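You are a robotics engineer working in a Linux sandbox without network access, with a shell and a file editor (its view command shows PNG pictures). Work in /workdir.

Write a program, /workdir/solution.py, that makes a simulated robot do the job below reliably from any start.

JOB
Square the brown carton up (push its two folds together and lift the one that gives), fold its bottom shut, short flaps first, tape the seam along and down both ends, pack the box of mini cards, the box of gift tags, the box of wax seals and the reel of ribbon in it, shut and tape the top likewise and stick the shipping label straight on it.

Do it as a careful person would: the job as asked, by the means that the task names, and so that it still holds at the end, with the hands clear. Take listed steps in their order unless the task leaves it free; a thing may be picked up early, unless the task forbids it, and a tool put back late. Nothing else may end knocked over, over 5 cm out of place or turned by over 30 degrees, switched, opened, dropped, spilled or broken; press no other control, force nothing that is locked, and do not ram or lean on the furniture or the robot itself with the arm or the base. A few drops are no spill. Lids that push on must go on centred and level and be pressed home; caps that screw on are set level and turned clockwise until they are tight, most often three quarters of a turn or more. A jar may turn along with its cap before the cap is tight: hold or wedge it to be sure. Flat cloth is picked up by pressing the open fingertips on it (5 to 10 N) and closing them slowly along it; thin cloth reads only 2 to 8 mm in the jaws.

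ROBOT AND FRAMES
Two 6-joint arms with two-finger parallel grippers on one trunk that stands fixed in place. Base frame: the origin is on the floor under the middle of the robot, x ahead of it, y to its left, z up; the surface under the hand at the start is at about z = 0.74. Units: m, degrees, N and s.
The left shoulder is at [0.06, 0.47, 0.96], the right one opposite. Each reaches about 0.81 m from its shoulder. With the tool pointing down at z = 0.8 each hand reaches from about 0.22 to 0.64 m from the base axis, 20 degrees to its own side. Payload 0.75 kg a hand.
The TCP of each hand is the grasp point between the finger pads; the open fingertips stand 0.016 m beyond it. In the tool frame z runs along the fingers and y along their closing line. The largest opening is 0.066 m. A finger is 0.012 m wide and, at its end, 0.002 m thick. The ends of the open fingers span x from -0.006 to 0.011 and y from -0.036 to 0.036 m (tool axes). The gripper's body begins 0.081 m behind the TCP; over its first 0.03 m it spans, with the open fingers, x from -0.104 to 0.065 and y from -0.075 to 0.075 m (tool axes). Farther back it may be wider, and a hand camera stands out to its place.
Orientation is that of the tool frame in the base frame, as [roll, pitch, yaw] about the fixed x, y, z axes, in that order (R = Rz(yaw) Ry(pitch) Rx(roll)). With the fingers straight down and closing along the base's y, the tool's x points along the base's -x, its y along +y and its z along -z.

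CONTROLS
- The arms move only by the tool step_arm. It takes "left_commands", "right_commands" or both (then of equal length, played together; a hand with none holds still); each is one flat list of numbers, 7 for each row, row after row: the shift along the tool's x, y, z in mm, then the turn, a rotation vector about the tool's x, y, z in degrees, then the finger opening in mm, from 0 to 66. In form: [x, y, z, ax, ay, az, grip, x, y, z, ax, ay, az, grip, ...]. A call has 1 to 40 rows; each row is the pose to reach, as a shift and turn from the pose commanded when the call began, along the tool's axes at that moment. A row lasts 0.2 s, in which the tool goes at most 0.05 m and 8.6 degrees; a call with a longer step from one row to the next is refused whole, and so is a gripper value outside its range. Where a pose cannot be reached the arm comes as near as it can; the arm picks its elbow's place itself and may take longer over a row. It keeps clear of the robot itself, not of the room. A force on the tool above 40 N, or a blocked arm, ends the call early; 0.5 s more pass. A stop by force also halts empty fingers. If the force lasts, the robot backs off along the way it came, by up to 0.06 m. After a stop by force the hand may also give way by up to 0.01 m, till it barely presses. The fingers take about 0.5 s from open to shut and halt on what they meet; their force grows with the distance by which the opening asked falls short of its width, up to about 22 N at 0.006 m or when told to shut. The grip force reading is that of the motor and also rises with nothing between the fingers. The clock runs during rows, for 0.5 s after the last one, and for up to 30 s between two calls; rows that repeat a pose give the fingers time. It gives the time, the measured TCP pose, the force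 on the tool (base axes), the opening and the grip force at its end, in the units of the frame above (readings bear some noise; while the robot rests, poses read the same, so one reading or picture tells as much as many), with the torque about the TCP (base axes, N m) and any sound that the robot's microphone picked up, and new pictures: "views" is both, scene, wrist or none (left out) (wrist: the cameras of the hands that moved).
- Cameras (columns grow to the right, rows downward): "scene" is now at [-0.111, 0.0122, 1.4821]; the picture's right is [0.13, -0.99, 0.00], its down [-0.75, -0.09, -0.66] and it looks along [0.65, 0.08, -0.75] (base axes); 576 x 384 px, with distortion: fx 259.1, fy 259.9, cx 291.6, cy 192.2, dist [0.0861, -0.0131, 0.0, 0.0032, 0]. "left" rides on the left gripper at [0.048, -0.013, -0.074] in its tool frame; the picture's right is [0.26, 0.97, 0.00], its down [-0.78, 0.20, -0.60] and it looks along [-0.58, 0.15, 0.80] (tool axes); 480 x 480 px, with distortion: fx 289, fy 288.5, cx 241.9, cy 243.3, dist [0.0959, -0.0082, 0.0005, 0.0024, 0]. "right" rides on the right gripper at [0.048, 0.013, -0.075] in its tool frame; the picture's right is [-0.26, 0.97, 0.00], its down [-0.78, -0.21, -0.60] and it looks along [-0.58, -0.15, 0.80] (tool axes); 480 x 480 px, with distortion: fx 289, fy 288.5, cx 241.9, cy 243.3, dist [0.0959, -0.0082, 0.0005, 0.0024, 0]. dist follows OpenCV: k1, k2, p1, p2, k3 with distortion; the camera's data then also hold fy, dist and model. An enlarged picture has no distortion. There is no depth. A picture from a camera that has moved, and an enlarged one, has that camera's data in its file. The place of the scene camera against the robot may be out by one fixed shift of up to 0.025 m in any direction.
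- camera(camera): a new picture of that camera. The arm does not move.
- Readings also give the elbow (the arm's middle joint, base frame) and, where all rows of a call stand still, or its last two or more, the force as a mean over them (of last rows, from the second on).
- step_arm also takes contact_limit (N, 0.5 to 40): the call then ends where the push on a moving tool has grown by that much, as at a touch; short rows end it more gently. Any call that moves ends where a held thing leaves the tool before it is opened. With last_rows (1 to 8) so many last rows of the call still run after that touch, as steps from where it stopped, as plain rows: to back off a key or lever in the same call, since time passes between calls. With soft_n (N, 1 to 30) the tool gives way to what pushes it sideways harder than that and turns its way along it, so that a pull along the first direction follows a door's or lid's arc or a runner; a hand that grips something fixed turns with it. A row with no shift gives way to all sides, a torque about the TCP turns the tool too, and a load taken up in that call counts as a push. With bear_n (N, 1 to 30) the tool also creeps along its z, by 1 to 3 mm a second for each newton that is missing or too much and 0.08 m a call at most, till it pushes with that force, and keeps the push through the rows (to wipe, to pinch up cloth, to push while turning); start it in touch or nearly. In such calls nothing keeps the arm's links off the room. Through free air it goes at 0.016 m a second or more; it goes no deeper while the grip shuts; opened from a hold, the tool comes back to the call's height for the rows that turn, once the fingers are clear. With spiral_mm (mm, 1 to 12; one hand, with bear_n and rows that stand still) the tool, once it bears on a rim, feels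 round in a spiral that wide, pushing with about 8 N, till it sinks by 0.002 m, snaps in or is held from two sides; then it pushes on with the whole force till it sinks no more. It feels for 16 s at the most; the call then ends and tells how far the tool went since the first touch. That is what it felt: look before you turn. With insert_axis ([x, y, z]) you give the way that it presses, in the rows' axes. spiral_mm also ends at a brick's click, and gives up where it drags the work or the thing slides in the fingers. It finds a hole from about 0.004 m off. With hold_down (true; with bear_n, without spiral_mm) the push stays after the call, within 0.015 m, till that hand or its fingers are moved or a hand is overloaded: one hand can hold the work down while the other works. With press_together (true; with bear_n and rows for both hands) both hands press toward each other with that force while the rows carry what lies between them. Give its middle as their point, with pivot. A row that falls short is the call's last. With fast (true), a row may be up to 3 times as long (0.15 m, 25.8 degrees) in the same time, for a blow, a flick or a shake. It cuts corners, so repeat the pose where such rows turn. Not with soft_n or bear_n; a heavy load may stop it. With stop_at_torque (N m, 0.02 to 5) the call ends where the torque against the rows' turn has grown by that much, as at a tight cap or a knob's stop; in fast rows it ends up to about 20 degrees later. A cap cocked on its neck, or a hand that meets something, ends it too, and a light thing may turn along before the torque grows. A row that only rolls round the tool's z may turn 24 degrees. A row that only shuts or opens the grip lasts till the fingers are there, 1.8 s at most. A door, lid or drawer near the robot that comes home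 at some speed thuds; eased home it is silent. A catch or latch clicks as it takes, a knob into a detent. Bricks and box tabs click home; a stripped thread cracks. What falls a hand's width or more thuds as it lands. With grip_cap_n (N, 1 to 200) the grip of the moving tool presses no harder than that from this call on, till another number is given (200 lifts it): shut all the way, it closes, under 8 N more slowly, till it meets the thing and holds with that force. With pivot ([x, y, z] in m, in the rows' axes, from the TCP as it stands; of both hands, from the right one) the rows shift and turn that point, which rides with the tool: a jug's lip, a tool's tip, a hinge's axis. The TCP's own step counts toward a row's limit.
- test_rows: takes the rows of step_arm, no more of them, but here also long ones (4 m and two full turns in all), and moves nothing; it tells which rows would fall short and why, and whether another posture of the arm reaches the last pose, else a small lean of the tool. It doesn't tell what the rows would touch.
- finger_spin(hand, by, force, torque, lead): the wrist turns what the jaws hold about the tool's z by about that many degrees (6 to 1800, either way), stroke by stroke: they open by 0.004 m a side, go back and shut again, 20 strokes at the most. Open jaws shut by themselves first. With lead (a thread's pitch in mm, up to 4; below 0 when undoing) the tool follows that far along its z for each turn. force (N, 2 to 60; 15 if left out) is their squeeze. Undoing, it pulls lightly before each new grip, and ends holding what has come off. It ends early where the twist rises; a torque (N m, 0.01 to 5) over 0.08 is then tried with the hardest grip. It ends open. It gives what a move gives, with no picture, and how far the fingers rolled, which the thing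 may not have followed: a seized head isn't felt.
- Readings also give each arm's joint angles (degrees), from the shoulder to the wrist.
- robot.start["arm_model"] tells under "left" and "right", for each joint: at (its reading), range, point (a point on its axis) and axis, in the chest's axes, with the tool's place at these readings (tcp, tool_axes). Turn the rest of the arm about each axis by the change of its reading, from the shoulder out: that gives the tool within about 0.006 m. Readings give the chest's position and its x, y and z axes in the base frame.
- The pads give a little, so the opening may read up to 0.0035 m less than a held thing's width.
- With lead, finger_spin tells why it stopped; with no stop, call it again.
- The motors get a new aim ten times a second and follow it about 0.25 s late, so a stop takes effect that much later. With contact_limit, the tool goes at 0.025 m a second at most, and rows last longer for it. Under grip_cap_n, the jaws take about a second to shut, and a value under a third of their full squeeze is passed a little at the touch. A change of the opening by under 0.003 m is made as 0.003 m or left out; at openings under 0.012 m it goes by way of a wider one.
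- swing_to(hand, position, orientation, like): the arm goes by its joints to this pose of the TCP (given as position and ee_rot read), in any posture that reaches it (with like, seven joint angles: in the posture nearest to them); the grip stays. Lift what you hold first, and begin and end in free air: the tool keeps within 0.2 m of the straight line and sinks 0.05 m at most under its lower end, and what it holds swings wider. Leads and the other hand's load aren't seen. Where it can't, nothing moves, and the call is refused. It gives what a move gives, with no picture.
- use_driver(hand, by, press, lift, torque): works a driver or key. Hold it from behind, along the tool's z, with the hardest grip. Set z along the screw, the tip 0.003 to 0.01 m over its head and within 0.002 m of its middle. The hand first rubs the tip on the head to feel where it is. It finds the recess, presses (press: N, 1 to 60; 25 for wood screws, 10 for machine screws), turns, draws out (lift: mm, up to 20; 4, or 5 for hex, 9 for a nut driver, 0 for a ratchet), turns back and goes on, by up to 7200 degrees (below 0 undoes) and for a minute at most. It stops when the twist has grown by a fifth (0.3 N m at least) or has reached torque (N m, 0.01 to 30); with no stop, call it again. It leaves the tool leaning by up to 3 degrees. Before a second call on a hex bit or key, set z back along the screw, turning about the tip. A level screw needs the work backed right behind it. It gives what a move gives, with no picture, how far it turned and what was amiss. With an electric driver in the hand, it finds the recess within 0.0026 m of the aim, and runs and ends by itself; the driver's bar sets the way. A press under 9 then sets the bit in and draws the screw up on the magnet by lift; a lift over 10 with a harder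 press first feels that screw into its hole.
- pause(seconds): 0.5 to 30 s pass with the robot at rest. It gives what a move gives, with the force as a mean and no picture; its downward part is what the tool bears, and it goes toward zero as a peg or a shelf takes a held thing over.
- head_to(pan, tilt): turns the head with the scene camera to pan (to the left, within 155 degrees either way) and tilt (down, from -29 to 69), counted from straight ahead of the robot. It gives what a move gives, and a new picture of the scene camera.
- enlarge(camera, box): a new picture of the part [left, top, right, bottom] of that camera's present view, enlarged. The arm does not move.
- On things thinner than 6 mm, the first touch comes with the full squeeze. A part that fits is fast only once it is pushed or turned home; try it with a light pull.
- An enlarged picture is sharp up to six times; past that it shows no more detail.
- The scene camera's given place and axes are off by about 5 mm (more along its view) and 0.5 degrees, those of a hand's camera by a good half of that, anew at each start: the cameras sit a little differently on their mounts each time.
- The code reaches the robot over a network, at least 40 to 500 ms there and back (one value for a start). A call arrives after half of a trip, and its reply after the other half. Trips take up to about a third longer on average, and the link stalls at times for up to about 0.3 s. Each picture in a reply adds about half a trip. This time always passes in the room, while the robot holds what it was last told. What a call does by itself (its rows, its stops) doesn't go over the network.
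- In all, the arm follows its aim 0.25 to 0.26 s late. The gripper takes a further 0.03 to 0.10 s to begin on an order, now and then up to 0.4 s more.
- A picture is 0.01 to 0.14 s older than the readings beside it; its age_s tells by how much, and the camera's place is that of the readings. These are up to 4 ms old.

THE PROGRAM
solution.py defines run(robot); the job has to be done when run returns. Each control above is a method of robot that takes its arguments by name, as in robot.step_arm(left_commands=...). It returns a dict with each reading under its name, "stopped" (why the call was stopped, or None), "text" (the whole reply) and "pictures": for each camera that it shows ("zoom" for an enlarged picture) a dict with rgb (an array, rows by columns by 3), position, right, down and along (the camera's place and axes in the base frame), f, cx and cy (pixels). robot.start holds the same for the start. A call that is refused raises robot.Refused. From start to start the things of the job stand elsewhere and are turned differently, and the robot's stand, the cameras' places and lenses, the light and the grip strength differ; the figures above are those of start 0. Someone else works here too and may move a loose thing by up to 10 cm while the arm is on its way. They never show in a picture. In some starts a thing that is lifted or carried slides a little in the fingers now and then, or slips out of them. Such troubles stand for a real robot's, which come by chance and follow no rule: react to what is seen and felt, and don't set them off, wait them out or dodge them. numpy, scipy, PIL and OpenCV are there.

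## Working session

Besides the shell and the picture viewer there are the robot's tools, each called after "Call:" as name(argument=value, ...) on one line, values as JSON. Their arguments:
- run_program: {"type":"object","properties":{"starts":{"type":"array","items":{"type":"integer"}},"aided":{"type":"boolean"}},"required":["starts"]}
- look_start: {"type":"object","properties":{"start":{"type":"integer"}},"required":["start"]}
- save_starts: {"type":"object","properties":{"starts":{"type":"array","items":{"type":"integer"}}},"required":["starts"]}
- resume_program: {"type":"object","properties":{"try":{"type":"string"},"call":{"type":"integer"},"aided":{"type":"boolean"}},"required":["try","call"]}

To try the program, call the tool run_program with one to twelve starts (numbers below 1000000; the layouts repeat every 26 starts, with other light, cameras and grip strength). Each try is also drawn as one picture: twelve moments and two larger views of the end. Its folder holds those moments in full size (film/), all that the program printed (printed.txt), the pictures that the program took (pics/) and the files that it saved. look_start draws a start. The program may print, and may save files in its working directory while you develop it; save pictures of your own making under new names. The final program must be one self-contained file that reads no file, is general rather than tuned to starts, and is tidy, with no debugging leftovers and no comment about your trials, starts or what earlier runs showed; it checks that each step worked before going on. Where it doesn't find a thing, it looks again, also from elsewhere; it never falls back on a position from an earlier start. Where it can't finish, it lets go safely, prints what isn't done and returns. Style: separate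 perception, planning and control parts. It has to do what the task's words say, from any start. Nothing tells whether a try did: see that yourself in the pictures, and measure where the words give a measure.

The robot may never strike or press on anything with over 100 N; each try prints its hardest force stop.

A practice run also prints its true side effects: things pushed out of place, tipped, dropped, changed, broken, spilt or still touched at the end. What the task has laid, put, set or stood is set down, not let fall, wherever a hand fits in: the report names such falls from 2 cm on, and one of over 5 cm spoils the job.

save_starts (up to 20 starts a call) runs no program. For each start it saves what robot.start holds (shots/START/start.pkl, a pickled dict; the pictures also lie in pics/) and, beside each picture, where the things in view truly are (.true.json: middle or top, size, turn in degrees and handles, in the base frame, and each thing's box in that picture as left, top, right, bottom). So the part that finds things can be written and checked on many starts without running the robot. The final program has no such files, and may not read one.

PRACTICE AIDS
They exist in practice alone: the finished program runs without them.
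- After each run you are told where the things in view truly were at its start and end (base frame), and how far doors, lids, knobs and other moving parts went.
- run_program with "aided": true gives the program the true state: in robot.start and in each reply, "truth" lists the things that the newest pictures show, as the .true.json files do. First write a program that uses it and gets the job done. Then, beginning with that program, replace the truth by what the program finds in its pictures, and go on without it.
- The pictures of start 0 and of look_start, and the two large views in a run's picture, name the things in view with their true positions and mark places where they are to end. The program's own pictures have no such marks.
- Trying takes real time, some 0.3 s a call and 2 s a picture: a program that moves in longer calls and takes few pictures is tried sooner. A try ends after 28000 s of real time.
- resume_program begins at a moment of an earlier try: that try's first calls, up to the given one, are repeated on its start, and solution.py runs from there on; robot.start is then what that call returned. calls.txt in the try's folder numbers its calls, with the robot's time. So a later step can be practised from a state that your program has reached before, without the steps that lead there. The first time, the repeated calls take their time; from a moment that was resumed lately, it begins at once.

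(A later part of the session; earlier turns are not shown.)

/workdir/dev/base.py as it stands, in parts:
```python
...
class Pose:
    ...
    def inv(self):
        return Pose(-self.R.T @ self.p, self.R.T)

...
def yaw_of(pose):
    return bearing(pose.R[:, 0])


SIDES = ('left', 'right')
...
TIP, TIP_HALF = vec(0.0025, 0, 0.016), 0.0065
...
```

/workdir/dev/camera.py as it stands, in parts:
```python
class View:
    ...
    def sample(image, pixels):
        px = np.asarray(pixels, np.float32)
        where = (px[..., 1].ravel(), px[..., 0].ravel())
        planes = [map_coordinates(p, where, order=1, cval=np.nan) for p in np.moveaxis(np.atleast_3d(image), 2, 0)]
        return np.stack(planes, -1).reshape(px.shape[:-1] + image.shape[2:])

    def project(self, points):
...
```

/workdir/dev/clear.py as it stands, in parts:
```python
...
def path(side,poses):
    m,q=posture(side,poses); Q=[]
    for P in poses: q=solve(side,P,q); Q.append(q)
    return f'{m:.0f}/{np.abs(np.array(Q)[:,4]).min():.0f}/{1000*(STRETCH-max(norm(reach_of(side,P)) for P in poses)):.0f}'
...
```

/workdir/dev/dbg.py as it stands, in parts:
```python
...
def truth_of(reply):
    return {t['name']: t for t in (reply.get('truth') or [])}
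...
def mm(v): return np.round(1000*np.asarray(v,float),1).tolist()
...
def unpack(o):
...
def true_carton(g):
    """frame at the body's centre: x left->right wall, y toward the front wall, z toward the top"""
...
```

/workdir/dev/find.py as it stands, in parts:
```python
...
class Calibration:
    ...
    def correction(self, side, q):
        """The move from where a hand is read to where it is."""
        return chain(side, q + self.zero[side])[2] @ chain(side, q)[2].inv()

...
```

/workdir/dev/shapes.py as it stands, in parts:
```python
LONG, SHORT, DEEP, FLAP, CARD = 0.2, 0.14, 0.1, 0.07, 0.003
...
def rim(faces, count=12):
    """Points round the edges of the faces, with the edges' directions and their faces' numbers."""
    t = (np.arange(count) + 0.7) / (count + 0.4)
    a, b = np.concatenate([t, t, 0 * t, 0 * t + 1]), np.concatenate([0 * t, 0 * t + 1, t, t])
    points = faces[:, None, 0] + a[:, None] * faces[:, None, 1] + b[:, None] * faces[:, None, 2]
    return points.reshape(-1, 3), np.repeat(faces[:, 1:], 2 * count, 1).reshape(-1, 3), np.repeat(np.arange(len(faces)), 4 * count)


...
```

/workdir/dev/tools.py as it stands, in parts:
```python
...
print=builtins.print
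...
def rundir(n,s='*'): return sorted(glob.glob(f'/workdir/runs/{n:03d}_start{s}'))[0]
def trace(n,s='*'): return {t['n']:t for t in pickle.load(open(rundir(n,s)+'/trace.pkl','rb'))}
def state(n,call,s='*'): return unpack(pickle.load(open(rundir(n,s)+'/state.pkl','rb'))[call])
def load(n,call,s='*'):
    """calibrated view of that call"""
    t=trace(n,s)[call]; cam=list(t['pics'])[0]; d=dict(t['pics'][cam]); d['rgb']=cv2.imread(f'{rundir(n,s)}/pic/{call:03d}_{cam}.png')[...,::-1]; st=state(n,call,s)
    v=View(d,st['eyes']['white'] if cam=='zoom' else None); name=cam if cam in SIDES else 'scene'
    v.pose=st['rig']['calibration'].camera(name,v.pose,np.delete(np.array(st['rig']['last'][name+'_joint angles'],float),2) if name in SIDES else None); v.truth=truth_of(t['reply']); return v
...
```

```bash
cd /workdir && cat /tmp/shift.py; python3 /tmp/shift.py 096 | head -70; cat dev/tools.py; grep -n "def tape_leg" -A28 dev/find.py
```

```text
import re,sys,glob,numpy as np
for f in sorted(glob.glob(f'/workdir/runs/{int(sys.argv[1]):03d}_*/log.txt')):
    L=open(f).read(); o=[]
    for m in re.finditer(r'#(\d+) down centre \[([-\d.]+), ([-\d.]+), ([-\d.]+)\] yaw (\S+).*\n(?:.*\n)*?#\d+ standing \[([-\d.]+), ([-\d.]+)\] \[([-\d.]+),',L):
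        c,x,y,z,a,X,Y,A=map(float,m.groups()); o.append(f'{int(c)}{"u" if z<830 else "d"}{a:.0f}:({1000*X-x:.0f},{1000*Y-y:.0f},{A-a:.0f})')
    print(f.split('/')[-2],*o)
096_start56 291d-86:(-7,3,-1) 308u-87:(-12,3,-0) 325u-48:(9,-16,-5) 342u-49:(-20,28,0) 369u-48:(-26,42,-2) 386u-49:(-6,7,-0)
096_start57 310d-86:(-10,6,-1) 328u-88:(-15,4,1) 346u-49:(11,-18,-2) 362u-49:(-8,7,-0) 530u-47:(-8,6,-1)
096_start58 454d-86:(-5,-1,-2) 471u-87:(-9,0,-0) 488u-49:(-5,1,-1) 651u-47:(-7,-1,-1)
096_start59
096_start60 294d-85:(-5,5,-1) 312u-88:(-9,8,1) 329u-48:(-7,11,-3) 507u-46:(-19,26,-2) 523u-46:(-3,7,-1)
096_start61 290d-45:(-33,40,2) 307d-46:(-30,34,2) 324d-45:(-34,41,2) 383d-45:(-10,4,-3)
096_start62 324d-85:(-1,3,-1) 341u-88:(-6,4,0) 359u-48:(1,5,-2) 531u-47:(-13,23,-1) 547u-47:(0,6,-1)
096_start63 279d-86:(-4,1,-2) 296u-87:(-12,3,-1) 314u-50:(-19,32,2) 331u-50:(-4,5,1) 522u-47:(-25,28,-1) 537u-47:(-21,24,-1) 553u-46:(-23,25,-2) 638u-48:(-19,23,-0)
096_start64 257d-87:(-8,1,-1) 274u-89:(-14,-1,1) 292u-49:(6,-22,-0) 308u-49:(-21,26,0) 325u-49:(-7,4,0) 507u-46:(-30,29,-1) 523u-47:(-23,22,-1) 540u-47:(-8,3,-0) 628u-47:(-22,23,-1)
096_start65 281d-86:(-3,4,-1) 298u-88:(-7,4,0) 315u-49:(-4,7,-2) 473u-47:(-19,27,-1) 489u-46:(-16,26,-2) 506u-47:(-1,5,-1)
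import sys,json,pickle,glob
exec(''.join(open('/workdir/dev/'+f+'.py').read() for f in ('base','camera','shapes','find','plan','motion','eyes','world','job','dbg')))
print=builtins.print
def load_png(path):
    d=json.load(open(path[:-4]+'.json')); d['rgb']=cv2.imread(path)[...,::-1]; return View(d)
def rundir(n,s='*'): return sorted(glob.glob(f'/workdir/runs/{n:03d}_start{s}'))[0]
def trace(n,s='*'): return {t['n']:t for t in pickle.load(open(rundir(n,s)+'/trace.pkl','rb'))}
def state(n,call,s='*'): return unpack(pickle.load(open(rundir(n,s)+'/state.pkl','rb'))[call])
def load(n,call,s='*'):
    """calibrated view of that call"""
    t=trace(n,s)[call]; cam=list(t['pics'])[0]; d=dict(t['pics'][cam]); d['rgb']=cv2.imread(f'{rundir(n,s)}/pic/{call:03d}_{cam}.png')[...,::-1]; st=state(n,call,s)
    v=View(d,st['eyes']['white'] if cam=='zoom' else None); name=cam if cam in SIDES else 'scene'
    v.pose=st['rig']['calibration'].camera(name,v.pose,np.delete(np.array(st['rig']['last'][name+'_joint angles'],float),2) if name in SIDES else None); v.truth=truth_of(t['reply']); return v
def rectify(v,O,ex,ey,xr,yr,res=0.0004,grid=0.01):
    xs=np.arange(xr[0],xr[1],res); ys=np.arange(yr[1],yr[0],-res)
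    P=O+xs[None,:,None]*ex+ys[:,None,None]*ey
    uv=v.project(P).astype(np.float32)
    im=cv2.remap(np.ascontiguousarray(v.rgb),uv[...,0],uv[...,1],cv2.INTER_CUBIC)
    if grid:
        for gx in np.arange(np.ceil(xr[0]/grid),xr[1]/grid):
            for gy in np.arange(np.ceil(yr[0]/grid),yr[1]/grid):
                u,w=int(round((gx*grid-xr[0])/res)),int(round((yr[1]-gy*grid)/res))
                big=gx%5==0 and gy%5==0
                cv2.circle(im,(u,w),2 if big else 0,(255,0,0) if big else (0,255,0),-1)
                if big: cv2.putText(im,f'{int(gx)},{int(gy)}',(u+2,w-2),0,0.35,(255,0,0))
    return im
def out(im,name='m'): cv2.imwrite(f'/workdir/out/{name}.png',np.ascontiguousarray(im[...,::-1]))
def draw(v,faces,im=None,col=(0,255,0),reach=0.004,k=1):
    im=np.ascontiguousarray(v.rgb).copy() if im is None else im
    if k!=1 and im.shape==v.rgb.shape: im=cv2.resize(im,None,fx=k,fy=k,interpolation=cv2.INTER_CUBIC)
    use,n,px,w,sc=match_edges(v,faces,reach); P=v.project(rim(faces)[0][use])
    for a,b,ww in zip(P,px,w):
        cv2.circle(im,tuple(np.round((a+.5)*k*4-2).astype(int)),5,col if ww>0.2 else (255,0,0),-1,cv2.LINE_AA,2)
    return im
def dots(v,pts,im=None,col=(0,255,0)):
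    im=np.ascontiguousarray(v.rgb).copy() if im is None else im
    for a in v.project(np.reshape(pts,(-1,3))): cv2.circle(im,tuple(np.round(a*4).clip(-1e5,1e5).astype(int)),5,col,-1,cv2.LINE_AA,2)
    return im
def sheet(ims,cols,name='m',size=None):
    size=size or ims[0].shape[1::-1]; ims=[cv2.resize(i,size,interpolation=cv2.INTER_AREA) for i in ims]; ims+=[0*ims[0]]*(-len(ims)%cols)
    out(np.vstack([np.hstack(ims[i:i+cols]) for i in range(0,len(ims),cols)]),name)
def layout(s):
    T={}
    for f in glob.glob(f'/workdir/shots/{s}/pics/*.true.json'): T.update({x['name']:x for x in json.load(open(f))['things']})
    return T
82:def tape_leg(view, rim):
83-    """How far the tape, which is of a warmer colour than the card, runs down the far wall."""
84-    down, across = np.mgrid[0.008:0.09:0.002, -0.058:0.059:0.002]
85-    warm = view.sample(view.warm, view.project(rim @ np.dstack([0 * down + LONG / 2 + CARD, across, -down])))
86-    taped = (warm > np.nanpercentile(warm, 30) + 0.25).sum(1) >= 14
87-    return 0.006 + 0.002 * np.argmin(np.append(taped, False))
88-
89-
90-def find_gun(view, near=None):
91-    """The score and the pose of the lying tape gun, from the blue core of its roll and its blue handle."""
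92-    def blue(colours):
93-        return hue_like(colours, 178, 0.4)
94-
95-    score, core = find_shape(view, GUN_HEIGHT + 0.025, lambda c: (blue(c) - hue_like(c, 3, 0.45)) / 2, disc(0.0375), 0.012, [0], near)
96-    grid, colours = ground_map(view, GUN_HEIGHT, 0.001, core.p[:2], (0.24, 0.24))
97-    span = norm(grid[..., :2] - core.p[:2])
98-    count, labels, stats, centres = cv2.connectedComponentsWithStats(np.uint8((blue(colours) > 0.5) & (span > 0.085) & (span < 0.17)))
99-    if count < 2:
100-        return 0.0, core
101-    handle = grid[labels == 1 + stats[1:, cv2.CC_STAT_AREA].argmax()]
102-    out = np.median(span[labels == 1 + stats[1:, cv2.CC_STAT_AREA].argmax()])
103-    yaw = bearing(core.p - handle.mean(0)) - np.degrees(np.arcsin((ROLL - HANDLE)[1] / out))
104-    return score * min(1.0, len(handle) / 1500), level(*core.p[:2], GUN_HEIGHT, yaw) @ Pose(-ROLL)
105-
106-
107-def grip_on_gun(angle, along=-0.085, up=-0.005):
108-    """The hand on the gun's handle, in the gun's frame; the angle counts from the handle toward the roll's axis."""
109-    return Pose(vec(along, HANDLE[1], up), tool_axes(vec(cos(angle), 0, sin(angle)), y=Y))
110-
```

```bash
cd /workdir && cat > /tmp/rel.py <<'E'
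import sys; sys.path.insert(0,'dev')
exec(open('dev/tools.py').read())
run,s,c0=map(int,sys.argv[1:4])
T=trace(run,s); S=pickle.load(open(rundir(run,s)+'/state.pkl','rb'))
class G: pass
for n in range(c0-4,c0+6):
    t=T[n]; r=t['reply']; st=unpack(S[n]); cal=st['rig']['calibration']
    g=G(); g.fresh=truth_of(r)
    try: C,w=true_carton(g)
    except Exception as e: print(n,t['name'],'no truth'); continue
    o=f"{n} {t['name'][:5]} t={r.get('t')} C={mm(C.p)} yaw {yaw_of(C):.1f} tilt {g.fresh['brown carton'].get('tilt')}"
    if 'left_position' in r:
        for sd in SIDES:
            P=cal.correction(sd,np.delete(np.array(r[sd+'_joint angles'],float),2))@Pose(r[sd+'_position'],Rotation.from_euler('xyz',r[sd+'_ee_rot'],degrees=True).as_matrix())
            o+=f" | {sd[0]} tip {mm(P@TIP)} inC {mm(C.inv()@(P@TIP))} F {np.round(r[sd+'_force'])} w {r[sd+'_grip_width']}"
    print(o)
E
python3 /tmp/rel.py 96 61 290; echo; python3 /tmp/rel.py 96 56 369; echo; python3 /tmp/rel.py 96 64 292
```

```text
286 step_ t=499.7 C=[379.6, -25.6, 860.0] yaw -45.4 tilt 90 | l tip [298.9, 47.1, 879.9] inC [-108.5, 6.5, -19.9] F [-18.  22.   7.] w 0.0 | r tip [445.8, -104.6, 882.9] inC [102.7, 8.3, -22.9] F [21. -3. -0.] w 0.0
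287 step_ t=501.3 C=[375.1, -44.0, 871.4] yaw -45.0 tilt 90 | l tip [294.0, 27.7, 887.2] inC [-107.3, 6.5, -19.6] F [-15.  19.   3.] w 0.0 | r tip [441.2, -122.0, 896.7] inC [102.8, 8.2, -21.8] F [20. -2. -5.] w 0.0
288 enlar t=None C=[375.1, -44.0, 871.4] yaw -45.0 tilt 90
289 step_ t=502.6 C=[375.6, -45.5, 863.0] yaw -45.4 tilt 89 | l tip [294.2, 26.6, 878.7] inC [-108.0, 7.1, -18.9] F [-6.  6.  8.] w 0.0 | r tip [441.5, -122.7, 887.5] inC [101.9, 7.0, -21.7] F [11. -7.  6.] w 0.0
290 enlar t=None C=[375.7, -45.6, 863.0] yaw -45.4 tilt 89
291 step_ t=504.4 C=[366.0, -21.0, 861.5] yaw -43.8 tilt 90 | l tip [283.6, 48.5, 881.6] inC [-107.7, 6.7, -19.3] F [  8. -12.  -7.] w 0.0 | r tip [444.0, -129.5, 886.3] inC [131.2, 24.2, -25.8] F [-13.  -4.   2.] w 0.0
292 step_ t=506.1 C=[349.4, -3.3, 860.0] yaw -43.8 tilt 90 | l tip [270.0, 66.0, 1001.1] inC [-105.3, 5.0, -141.1] F [-2.  0. -9.] w 0.0 | r tip [463.4, -145.4, 1006.9] inC [180.6, 23.7, -146.9] F [ 0.  1. -7.] w 0.0
293 swing t=509.4 C=[349.4, -3.3, 860.0] yaw -43.8 tilt 90 | l tip [248.5, 421.0, 1081.3] inC [-366.5, -236.5, -221.3] F [  1.  -1. -10.] w 0.0 | r tip [463.7, -145.5, 1009.0] inC [180.9, 23.6, -149.0] F [ 3.  2. -6.] w 0.0
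294 swing t=511.5 C=[349.4, -3.3, 860.0] yaw -43.8 tilt 90 | l tip [248.7, 421.0, 1082.2] inC [-366.3, -236.6, -222.2] F [ 2. -1. -6.] w 0.0 | r tip [248.4, -420.0, 1081.2] inC [215.3, 370.8, -221.2] F [8. 2. 5.] w 0.0
295 enlar t=None C=[349.4, -3.3, 860.0] yaw -43.8 tilt 90

365 step_ t=678.5 C=[343.4, 18.5, 791.0] yaw -47.4 tilt 90 | l tip [268.7, 97.0, 813.9] inC [-108.3, -1.9, 22.9] F [-16.  20.  12.] w 0.0 | r tip [410.9, -56.2, 814.5] inC [100.6, -0.8, 23.5] F [18. -2. -3.] w 0.0
366 step_ t=680.2 C=[360.0, -4.1, 803.0] yaw -47.8 tilt 90 | l tip [285.2, 73.6, 822.8] inC [-107.3, -3.3, 22.8] F [-16.  17.   5.] w 0.0 | r tip [425.6, -79.4, 828.9] inC [100.5, -1.9, 23.1] F [18.  1. -9.] w 0.0
367 enlar t=None C=[360.0, -5.1, 803.0] yaw -47.8 tilt 90
368 step_ t=681.5 C=[359.7, -5.8, 793.0] yaw -48.2 tilt 90 | l tip [285.6, 73.0, 813.9] inC [-107.8, -2.8, 22.5] F [-15.  18.  13.] w 0.0 | r tip [425.3, -81.5, 818.4] inC [100.5, -1.4, 24.0] F [  1. -11.   5.] w 0.0
369 enlar t=None C=[359.7, -5.8, 793.0] yaw -48.2 tilt 90
370 step_ t=683.1 C=[346.4, 11.5, 792.0] yaw -48.7 tilt 90 | l tip [273.7, 91.2, 815.1] inC [-107.8, -1.9, 23.1] F [  8. -10. -10.] w 0.0 | r tip [430.2, -88.7, 818.9] inC [130.6, -3.3, 26.9] F [-12.  -5.   6.] w 0.0
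371 step_ t=684.9 C=[333.3, 33.7, 791.0] yaw -51.1 tilt 90 | l tip [239.9, 132.7, 937.8] inC [-135.7, -10.5, 146.8] F [ -0.   1. -10.] w 0.0 | r tip [465.8, -129.9, 936.3] inC [210.5, 0.2, 145.3] F [ 1.  2. -8.] w 0.0
372 swing t=688.4 C=[333.3, 33.7, 791.0] yaw -51.1 tilt 90 | l tip [248.3, 420.6, 1081.0] inC [-354.4, 176.9, 290.0] F [ 1. -2. -9.] w 0.0 | r tip [466.3, -129.7, 938.6] inC [210.7, 0.8, 147.6] F [ 6.  3. -7.] w 0.0
373 swing t=690.5 C=[333.3, 33.7, 791.0] yaw -51.1 tilt 90 | l tip [248.1, 420.5, 1081.8] inC [-354.4, 176.7, 290.8] F [ 3. -2. -8.] w 0.0 | r tip [249.1, -419.1, 1081.0] inC [299.3, -350.1, 290.0] F [10.  5.  6.] w 0.0
374 enlar t=None C=[333.3, 33.7, 791.0] yaw -51.1 tilt 90

288 step_ t=547.2 C=[377.7, -3.7, 791.0] yaw -88.9 tilt 90 | l tip [372.4, 99.9, 816.2] inC [-103.7, -3.2, 25.2] F [-14.  21.   9.] w 0.0 | r tip [380.1, -108.2, 812.9] inC [104.5, 0.3, 21.9] F [ -8. -22.  10.] w 0.0
289 step_ t=549.8 C=[358.6, -2.7, 803.5] yaw -48.6 tilt 90 | l tip [286.1, 74.5, 824.8] inC [-105.4, -3.2, 23.6] F [  3.  -1. -11.] w 0.0 | r tip [424.7, -80.3, 826.9] inC [102.4, -1.5, 21.3] F [ -5. -10.   4.] w 0.0
290 enlar t=None C=[357.6, -3.7, 802.5] yaw -48.6 tilt 90
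291 step_ t=551.4 C=[357.6, -3.7, 792.0] yaw -48.7 tilt 90 | l tip [286.0, 74.1, 815.6] inC [-105.3, -2.4, 25.1] F [-9. 11. 10.] w 0.0 | r tip [424.2, -81.1, 814.4] inC [102.5, -1.1, 21.0] F [ -5. -12.   6.] w 0.0
292 enlar t=None C=[357.6, -3.7, 792.0] yaw -48.7 tilt 90
293 step_ t=553.3 C=[360.4, -15.5, 793.0] yaw -47.8 tilt 90 | l tip [272.9, 92.6, 818.8] inC [-138.4, 7.7, 27.8] F [  6.  -8. -10.] w 0.0 | r tip [428.4, -91.7, 815.7] inC [102.5, -0.7, 21.2] F [-13.  -4.   5.] w 0.0
294 step_ t=555.1 C=[368.0, -26.0, 791.0] yaw -49.5 tilt 90 | l tip [262.0, 110.0, 941.1] inC [-172.2, 7.9, 150.1] F [ 1. -0. -8.] w 0.0 | r tip [446.7, -108.8, 930.9] inC [114.1, 6.1, 139.9] F [-1.  1. -9.] w 0.0
295 swing t=558.6 C=[368.0, -26.0, 791.0] yaw -49.5 tilt 90 | l tip [248.9, 420.5, 1082.1] inC [-416.8, 199.7, 291.1] F [ 2. -2. -7.] w 0.0 | r tip [447.4, -108.7, 932.9] inC [114.5, 6.6, 141.9] F [ 1.  2. -7.] w 0.0
296 swing_to no truth
297 enlarge no truth
```

```bash
cd /workdir && cat /tmp/seq.py; cat /tmp/near.py; sed -n 1,40p dev/shapes.py
```

```text
exec(open('/workdir/dev/tools.py').read())
import re
def seq(n,s,k,lo=0,hi=99):
    L=open(rundir(n,s)+'/log.txt').read(); c0=int(re.findall(r'#(\d+) in 8',L)[k]); c1=int(re.findall(r'#(\d+) down kin',L)[k])
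    G=[(int(a),[float(x) for x in b.split()]) for a,b in re.findall(r'#(\d+) grip \S+ \[([^\]]*)\]',L)]; grip=grip_on_gun(*[g for c,g in G if c<c0][-1])
    T=trace(n,s); S=pickle.load(open(rundir(n,s)+'/state.pkl','rb')); o=[]
    for c in range(c0-1,c1+3):
        t=T[c]
        if t['name']!='step_arm' or 'right_commands' not in t['args']: continue
        st=unpack(S[c]); rim=st['job']['rim']; g=Rig.__new__(Rig); g.__dict__.update(st['rig'])
        goal=rim.inv()@(g.goal('right')@grip.inv()); now=rim.inv()@(g.pose('right')@grip.inv())
        heard=' '.join(l[7:] for l in t['reply']['text'].split('\n') if 'heard' in l)
        F=rim.R.T@g.force('right')
        o.append(f"{c} to({1000*(goal@ROLLER)[0]:.0f},{1000*(goal@ROLLER)[2]-3:.0f}) at({1000*(now@ROLLER)[0]:.0f},{1000*(now@ROLLER)[2]-3:.0f}) b{np.degrees(np.arcsin(-now.R[0,0])):.0f} F{F[0]:.0f},{F[2]:.0f} {heard}")
    print(s,k,' | '.join(o[lo:hi]))
if __name__=='__main__':
    for s,k in ((57,0),(57,1),(58,1),(62,0),(59,0),(64,1),(65,1)): seq(96,s,k)
exec(open('/workdir/dev/tools.py').read())
import re,sys
n=int(sys.argv[1]); ims=[]
for s in map(int,sys.argv[2:]):
    L=open(rundir(n,s)+'/log.txt').read(); T=trace(n,s)
    for c in map(int,re.findall(r'#(\d+) leg',L)):
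        z=max(k for k,t in T.items() if k<=c and t['name']=='enlarge'); J=state(n,c-1,s)['job']; rim=J['rim']
        w=load(n,z,s); ey=rot(Z,90-J['corner'])@rim.R[:,1]
        im=rectify(w,rim@vec(-LONG/2-CARD,0,0),-ey,Z,(-0.05,0.05),(-0.11,0.02),0.0007,0)
        im=np.uint8(np.clip(im*(110/np.median(im[60:150].mean(2))),0,255))
        cv2.putText(im,f'{s}:{c}',(2,12),0,0.45,(255,255,255)); ims.append(im)
sheet(ims,9)
LONG, SHORT, DEEP, FLAP, CARD = 0.2, 0.14, 0.1, 0.07, 0.003
SHORT_FLAP, LONG_FLAP, SHUT = {'left': 3, 'right': 1}, {'left': 0, 'right': 2}, (90, 92, 90, 92)


class Carton:
    """The carton: x runs along the long walls, y to the front wall, z to the top. Flap angles count inward."""

    def __init__(self, pose, corner=90.0, bottom=(0, 0, 0, 0), top=(0, 0, 0, 0)):
        self.pose, self.corner, self.bottom, self.top = pose, corner, np.array(bottom, float), np.array(top, float)

    def faces(self):
        """The outer faces of the four walls, bottom flaps and top flaps, each as a corner and two edges."""
        across = heading(-self.corner)
        faces = np.zeros((3, 4, 3, 3))
        walls = ((X, -SHORT / 2 * across, LONG), (across, LONG / 2 * X, SHORT),
                 (-X, SHORT / 2 * across, LONG), (-across, -LONG / 2 * X, SHORT))
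        for i, (along, middle, length) in enumerate(walls):
            out = np.cross(Z, along)
            hinge, width, flap = (DEEP / 2, 0.198, 0.0705) if length == LONG else (DEEP / 2 - CARD, 0.134, 0.072)
            faces[0, i] = middle + CARD * out - (length / 2 + 0.002) * along - hinge * Z, (length + 0.004) * along, 2 * hinge * Z
            for k, (end, fold) in enumerate(((-Z, self.bottom[i]), (Z, self.top[i]))):
                c, s = np.cos(np.radians(fold)), np.sin(np.radians(fold))
                root = middle + CARD * (c * out + max(s, 0) * end) + hinge * end
                faces[k + 1, i] = root - width / 2 * along, width * along, flap * (c * end - s * out)
        faces = faces.reshape(12, 3, 3) @ self.pose.R.T
        faces[:, 0] += self.pose.p
        return faces


def cast(faces, origin, rays):
    """For each ray the nearest face that it meets (-1 for none) and its distance."""
    corner, u, v = faces.transpose(1, 0, 2)
    normal = np.cross(u, v)
    duals = np.linalg.inv(np.stack([u, v, normal], -1))
    far = ((corner - origin) * normal).sum(1) / (rays @ normal.T + 1e-15)
    a, b = (((origin - corner) * d).sum(1) + far * (rays @ d.T) for d in (duals[:, 0], duals[:, 1]))
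    far = np.where((far > 0) & (a >= 0) & (a <= 1) & (b >= 0) & (b <= 1), far, 9.0)
    nearest = far.min(1)
    return np.where(nearest < 9, far.argmin(1), -1), nearest
```

```bash
cd /workdir && python3 /tmp/seq.py 2>&1 | cut -c1-1100
```

```text
57 0 264 to(-72,-49) at(-96,-46) b-4 F9,-12  | 266 to(-72,-23) at(-95,-22) b-5 F8,-15 rip | 267 to(-72,-5) at(-95,-3) b-5 F11,-16 rip | 268 to(-88,21) at(-91,27) b3 F9,-17  | 269 to(-82,-10) at(-85,14) b4 F-9,14 rip | 270 to(-50,-10) at(-57,14) b4 F-8,13 rip | 274 to(100,-10) at(92,15) b4 F-2,12 rip, rip, rip, rip | 275 to(104,16) at(102,23) b4 F-0,-16  | 276 to(127,1) at(128,9) b70 F3,1  | 277 to(126,-18) at(126,-9) b71 F4,1  | 278 to(94,-18) at(105,-15) b70 F21,-8 rip | 279 to(94,-36) at(105,-29) b69 F8,2  | 281 to(100,-48) at(104,-39) b29 F10,-0  | 282 to(160,80) at(159,89) b4 F-3,-20 snap
57 1 573 to(-72,-49) at(-94,-53) b-5 F9,-9 rip | 575 to(-72,-23) at(-94,-29) b-5 F-3,-14 snap, rip | 576 to(-72,-5) at(-94,-11) b-5 F-1,-14  | 577 to(-88,21) at(-91,17) b3 F4,-14  | 578 to(-82,-10) at(-85,13) b4 F-8,12 rip | 579 to(-50,-10) at(-59,13) b5 F-9,12 rip | 583 to(100,-10) at(92,13) b4 F-3,12 rip, rip, rip, rip, rip | 584 to(104,16) at(103,23) b4 F0,-13  | 585 to(128,8) at(126,9) b70 F-6,-1  | 586 to(126,-18) at(125,-15) b70 F4,1  | 587 to(94,-18) at(108,-22) b69 F24,-10 rip | 588 to(94,-36) at(107,-36) b69 F10,2 snap, rip | 590 to(100,-48) at(109,-44) b28 F12,-1 rip | 591 to(160,80) at(159,78) b4 F-0,-14 snap
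58 1 691 to(-72,-49) at(-94,-57) b-5 F9,-8 rip | 693 to(-72,-23) at(-93,-36) b-6 F-3,-15 snap, rip | 694 to(-72,-5) at(-93,-19) b-6 F-5,-14 rip | 695 to(-88,21) at(-96,12) b4 F-1,-13  | 696 to(-82,-10) at(-87,13) b4 F-8,15 snap, rip | 697 to(-50,-10) at(-62,13) b5 F-10,14 rip | 701 to(100,-10) at(90,13) b4 F-4,13 rip, rip, rip, rip, rip | 702 to(104,16) at(100,23) b3 F1,-14  | 703 to(127,1) at(123,-2) b70 F3,0  | 704 to(126,-18) at(122,-21) b70 F3,1  | 705 to(94,-18) at(107,-27) b69 F23,-11 rip | 706 to(94,-36) at(107,-42) b69 F9,1 snap, rip | 708 to(100,-48) at(113,-48) b27 F12,-2 rip | 709 to(160,80) at(157,75) b4 F0,-14 snap
62 0 199 to(-72,-49) at(-92,-48) b-5 F9,-13  | 201 to(-72,-23) at(-91,-22) b-5 F10,-15  | 202 to(-120,-30) at(-119,-31) b-1 F-17,5  | 203 to(-57,-44) at(-84,-44) b-8 F4,-8  | 205 to(-57,-18) at(-78,-18) b-9 F9,-15 rip | 206 to(-57,-0) at(-78,1) b-9 F11,-17  | 207 to(-88,21) at(-90,27) b3 F11,-18  | 208 to(-82,-10) at(-84,17) b4 F-8,14 snap, rip | 209 to(-50,-10) at(-57,17) b5 F-8,14 rip | 213 to(100,-10) at(93,17) b5 F-3,13 rip, rip, rip, rip, rip | 214 to(104,16) at(103,22) b4 F-1,-16  | 215 to(128,8) at(130,13) b70 F3,1  | 216 to(126,-18) at(128,-11) b70 F2,1  | 217 to(94,-18) at(106,-17) b70 F21,-8  | 218 to(94,-36) at(105,-31) b70 F8,1  | 220 to(100,-48) at(108,-41) b29 F10,-1  | 221 to(160,80) at(161,87) b4 F-2,-22 snap
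59 0 242 to(-72,-49) at(-99,-47) b-3 F9,-11 rip | 244 to(-72,-23) at(-99,-21) b-4 F7,-14 rip | 245 to(-72,-5) at(-99,-3) b-4 F8,-16 rip | 246 to(-88,21) at(-91,27) b4 F9,-16  | 247 to(-82,-10) at(-83,11) b4 F-8,11 rip | 248 to(-50,-10) at(-55,11) b4 F-9,11 rip | 252 to(100,-10) at(101,9) b4 F-1,1 rip, rip, rip, rip | 253 to(104,16) at(103,23) b4 F0,-15  | 254 to(128,8) at(129,16) b71 F1,1  | 255 to(126,-18) at(127,-9) b71 F2,1  | 256 to(94,-18) at(104,-13) b71 F19,-8  | 257 to(94,-36) at(103,-29) b70 F7,1  | 259 to(100,-48) at(101,-41) b29 F8,-2 snap | 260 to(160,80) at(159,88) b5 F-1,-20 
64 1 583 to(-72,-49) at(-97,-54) b-5 F9,-8 rip | 585 to(-72,-23) at(-93,-30) b-6 F-5,-13 snap, rip | 586 to(-72,-5) at(-93,-12) b-6 F-3,-13  | 587 to(-88,21) at(-92,15) b3 F-1,-13  | 588 to(-82,-10) at(-88,11) b4 F-7,13 rip | 589 to(-50,-10) at(-60,11) b4 F-10,11 rip | 593 to(100,-10) at(89,10) b4 F-4,12 rip, rip, rip, rip, rip | 594 to(104,16) at(100,20) b3 F1,-12  | 595 to(128,8) at(122,5) b70 F-6,-0  | 596 to(126,-18) at(121,-18) b70 F3,0  | 597 to(94,-18) at(105,-24) b69 F21,-10 rip | 598 to(94,-36) at(104,-39) b69 F6,1 snap, rip | 600 to(100,-48) at(109,-47) b27 F12,-2 rip | 601 to(160,80) at(156,77) b4 F2,-14 snap
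65 1 545 to(-72,-49) at(-98,-46) b-5 F9,-8 rip | 547 to(-72,-23) at(-95,-25) b-5 F-5,-14 rip | 548 to(-72,-5) at(-95,-7) b-5 F-2,-14  | 549 to(-88,21) at(-93,23) b3 F3,-13  | 550 to(-82,-10) at(-89,15) b4 F-9,10 rip | 551 to(-50,-10) at(-61,14) b5 F-9,10 rip | 555 to(100,-10) at(90,14) b4 F-2,4 rip, rip, rip, rip, rip | 556 to(104,16) at(97,29) b4 F0,-14  | 557 to(127,1) at(122,11) b70 F2,1  | 558 to(126,-18) at(122,-8) b70 F3,0  | 559 to(94,-18) at(108,-15) b69 F24,-9 rip | 560 to(94,-36) at(106,-30) b69 F12,2 rip | 562 to(100,-48) at(103,-39) b28 F11,-2 snap, rip | 563 to(160,80) at(155,84) b4 F1,-14 snap
```

```bash
cd /workdir && cat dev/camera.py dev/eyes.py && cat > /tmp/tp.py <<'E'
exec(open('/workdir/dev/tools.py').read())
import re,sys
n=int(sys.argv[1])
def prof(view,P):
    warm=view.sample(view.warm,view.project(P))
    return (warm>np.nanpercentile(warm,30)+0.25).sum(1)
for s in map(int,sys.argv[2:]):
    L=open(rundir(n,s)+'/log.txt').read(); T=trace(n,s)
    for c in map(int,re.findall(r'#(\d+) leg',L)):
        z=max(k for k,t in T.items() if k<=c and t['name']=='enlarge'); J=state(n,c-1,s)['job']; rim=J['rim']
        w=load(n,z,s)
        down,across=np.mgrid[0.004:0.09:0.004,-0.058:0.059:0.002]
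        a=prof(w,rim@np.dstack([0*down-LONG/2-CARD,across,-down]))
        along,across=np.mgrid[-0.098:0.1:0.008,-0.058:0.059:0.002]
        b=prof(w,rim@np.dstack([along,across,0*along+CARD]))
        print(s,c,'near',*a,'| top',*b)
E
python3 /tmp/tp.py 96 56 57 58 59 60 62 63 64 65
```

```text
class View:
    """A picture with its camera; light, warm and tint are its colours, counted from the table's white."""

    def __init__(self, picture, white=None):
        self.rgb = np.asarray(picture['rgb'])
        axes = np.column_stack([picture['right'], picture['down'], picture['along']])
        self.pose = Pose(picture['position'], Rotation.from_matrix(axes).as_matrix())
        self.K = np.array([[picture['f'], 0, picture['cx']], [0, picture.get('fy', picture['f']), picture['cy']], [0, 0, 1]])
        self.dist = np.array(picture.get('dist', np.zeros(5)), float)
        r, g, b = cv2.split(np.log(cv2.GaussianBlur(self.rgb.astype(np.float32), (0, 0), 0.7) + 3))
        self.colours = np.dstack([(r + g + b) / 3, r - b, g - (r + b) / 2])
        self.white = self.table_white() if white is None else white
        self.colours -= self.white
        self.light, self.warm, self.tint = cv2.split(self.colours)

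    def table_white(self):
        grid = np.stack(np.meshgrid(np.linspace(0.28, 0.7, 40), np.linspace(-0.45, 0.45, 60), [TABLE]), -1)
        seen = self.sample(self.colours, self.project(grid.reshape(-1, 3)))
        seen = seen[np.isfinite(seen[:, 0])]
        return np.median(seen[seen[:, 0] >= np.percentile(seen[:, 0], 60)], 0) if len(seen) > 20 else np.float32([5.3, 0, 0])

    @staticmethod
    def sample(image, pixels):
        px = np.asarray(pixels, np.float32)
        where = (px[..., 1].ravel(), px[..., 0].ravel())
        planes = [map_coordinates(p, where, order=1, cval=np.nan) for p in np.moveaxis(np.atleast_3d(image), 2, 0)]
        return np.stack(planes, -1).reshape(px.shape[:-1] + image.shape[2:])

    def project(self, points):
        P = self.pose.inv() @ np.asarray(points, float)
        depth = np.maximum(P[..., 2], 1e-4)
        x, y = P[..., 0] / depth, P[..., 1] / depth
        k1, k2, p1, p2, k3 = self.dist
        r2 = np.minimum(x * x + y * y, 4.0)
        gain = 1 + r2 * (k1 + r2 * (k2 + r2 * k3))
        u = x * gain + 2 * p1 * x * y + p2 * (r2 + 2 * x * x)
        v = y * gain + p1 * (r2 + 2 * y * y) + 2 * p2 * x * y
        return np.stack([self.K[0, 0] * u + self.K[0, 2], self.K[1, 1] * v + self.K[1, 2]], -1)

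    def rays(self, pixels):
        px = np.asarray(pixels, float)
        xy = cv2.undistortPoints(px.reshape(-1, 1, 2), self.K, self.dist).reshape(-1, 2)
        d = np.column_stack([xy, np.ones(len(xy))]) @ self.pose.R.T
        return (d / np.linalg.norm(d, axis=1, keepdims=True)).reshape(px.shape[:-1] + (3,))

    def on_plane(self, pixels, point, normal=Z):
        d = self.rays(pixels)
        return self.pose.p + d * (((point - self.pose.p) @ normal) / (d @ normal))[..., None]

    def at_height(self, pixels, z):
        return self.on_plane(pixels, z * Z)

    def scale(self, points):
        """Pixels to the metre at these points."""
        return self.K[0, 0] / np.maximum((np.asarray(points) - self.pose.p) @ self.pose.R[:, 2], 0.02)


def card_like(colours):
    """How much each colour looks like brown card or the tape on it, from 0 to 1."""
    light, warm, tint = np.moveaxis(np.nan_to_num(colours), -1, 0)
    return ramp(warm, 0.12, 0.40) * ramp(np.abs(tint - 0.03), 0.16, 0.10) * ramp(light, -2.0, -1.6)


def table_like(colours):
    light, warm, tint = np.moveaxis(np.nan_to_num(colours, nan=-2), -1, 0)
    return ramp(np.abs(warm), 0.25, 0.12) * ramp(np.abs(tint), 0.12, 0.06) * ramp(light, -0.7, -0.4)


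def hue_like(colours, hue, strength):
    """How much each colour is of this hue (degrees; red-brown 0, green 90, blue 180) and at least about this strong."""
    light, warm, tint = np.moveaxis(np.nan_to_num(colours), -1, 0)
    off = np.abs(wrap(np.degrees(np.arctan2(1.155 * tint, warm)) - hue))
    return ramp(np.hypot(warm, 1.155 * tint), 0.5 * strength, 1.5 * strength) * ramp(off, 24, 14) * ramp(light, -2.2, -1.8)


class Eyes:
    """Takes pictures and puts the calibration on them."""

    def __init__(self, rig):
        self.rig, self.white, self.frame = rig, None, None

    def placed(self, name, view):
        view.pose = self.rig.calibration.camera(name, view.pose, self.rig.joints(name) if name in SIDES else None)
        return view

    def scene(self):
        view = View(self.rig.call('head_to', pan=0, tilt=48)['pictures']['scene'])
        self.white, self.frame = view.white, view
        return self.placed('scene', view)

    def close_up(self, point, radius):
        """An enlarged view from the scene camera of what lies within radius of a point."""
        (u, v), half = self.frame.project(point), max(radius * self.frame.scale(point), 32)
        height, width = self.frame.light.shape
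        box = [int(max(u - 1.5 * half, 0)), int(max(v - half, 0)), int(min(u + 1.5 * half, width)), int(min(v + half, height))]
        return self.placed('scene', View(self.rig.call('enlarge', camera='scene', box=box)['pictures']['zoom'], self.white))

    def hand(self, side):
        return self.placed(side, View(self.rig.call('camera', camera=side)['pictures'][side]))


56 279 near 0 0 0 0 0 0 0 0 0 0 0 0 0 0 0 0 0 0 0 0 0 0 | top 0 0 0 0 0 0 0 0 2 3 6 7 13 17 20 22 23 23 23 23 23 23 24 24 24
57 298 near 0 0 0 0 0 0 0 0 0 0 0 0 0 0 0 0 0 0 0 0 0 0 | top 0 0 0 0 0 0 0 0 0 0 0 0 2 12 22 23 24 24 24 24 24 24 24 24 24
57 607 near 0 0 0 0 0 0 0 0 0 0 0 0 0 0 0 0 0 0 0 0 0 0 | top 0 0 0 0 0 0 0 0 0 0 0 0 7 17 20 22 23 23 23 23 23 23 23 23 23
58 441 near 0 3 0 0 0 0 0 0 0 0 0 0 0 0 0 0 0 0 0 0 0 0 | top 23 23 23 23 23 24 23 24 24 24 24 24 24 24 24 24 24 24 24 24 24 24 24 24 23
58 726 near 0 0 0 0 0 0 1 0 1 0 0 0 0 0 0 0 0 0 0 0 0 0 | top 23 23 23 23 23 23 23 24 24 24 24 24 24 24 24 24 24 24 24 24 24 23 23 23 23
59 276 near 0 0 0 0 0 0 0 0 0 0 0 0 0 0 0 0 0 0 0 0 0 0 | top 0 0 0 0 0 0 0 0 0 0 2 6 12 19 23 23 24 24 24 24 24 24 24 24 24
59 348 near 0 0 0 0 0 0 0 0 0 0 0 0 0 0 0 0 0 0 0 0 0 0 | top 0 0 0 0 0 0 0 0 0 0 1 6 16 21 23 23 23 24 24 24 24 24 24 24 23
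60 281 near 0 0 0 0 0 0 0 0 0 0 0 0 0 0 0 0 0 0 0 0 0 0 | top 0 1 2 3 6 10 15 20 22 23 23 23 23 24 24 24 24 24 24 24 24 24 24 24 24
60 601 near 0 1 5 2 0 0 0 0 0 0 0 0 2 2 0 0 0 0 0 0 0 0 | top 3 3 6 9 13 18 20 23 23 23 23 24 24 24 24 24 24 24 24 24 24 23 23 23 23
62 238 near 0 0 0 0 0 0 2 4 3 3 5 3 2 5 0 0 0 0 0 0 0 0 | top 2 0 0 0 0 0 0 0 0 0 0 0 0 0 0 1 5 14 18 22 23 23 23 23 23
62 312 near 0 0 0 0 0 0 0 1 2 3 4 3 2 4 0 0 0 0 0 0 0 0 | top 0 0 0 0 0 0 0 0 0 0 0 0 0 0 0 2 7 13 20 21 23 23 23 23 23
62 628 near 2 6 6 6 7 9 8 10 10 10 12 13 13 12 14 13 13 14 14 14 9 0 | top 0 0 0 0 0 0 0 0 0 0 0 0 0 0 0 4 9 17 21 23 23 23 23 23 23
63 266 near 13 12 0 0 0 0 0 0 0 0 0 0 0 0 0 0 0 0 0 0 0 0 | top 25 24 24 24 24 24 24 24 24 24 24 24 24 24 24 24 24 24 24 24 24 24 25 24 24
63 626 near 12 12 9 0 0 0 0 0 0 0 0 0 0 0 0 0 0 0 0 0 0 0 | top 24 23 23 23 23 23 24 24 24 24 24 24 24 24 24 24 24 24 24 23 23 23 24 24 24
64 244 near 13 9 0 0 0 0 0 0 0 0 0 0 0 0 0 0 0 0 0 0 0 0 | top 24 24 24 24 24 24 24 24 24 24 24 24 24 24 24 24 24 24 24 24 24 24 24 24 24
64 616 near 13 11 6 0 0 0 0 0 0 0 0 0 0 0 0 0 0 0 0 0 0 0 | top 25 24 24 24 24 24 24 24 24 24 24 24 24 24 24 24 24 24 24 24 24 24 24 24 24
65 269 near 0 0 0 0 0 0 0 0 0 0 0 0 0 0 0 0 0 0 0 0 0 0 | top 1 7 9 15 18 18 21 22 23 23 23 23 23 24 24 24 24 24 24 24 24 24 24 24 23
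65 579 near 1 1 11 1 0 0 0 0 0 0 0 0 2 1 0 0 0 0 0 0 0 0 | top 6 7 9 14 17 19 21 23 23 23 23 24 24 24 24 24 24 24 24 23 23 23 23 23 23
```

```bash
cd /workdir && python3 /tmp/near.py 96 56 57 58 59 60 62 63 64 65 && echo ok
```

```text
ok
```

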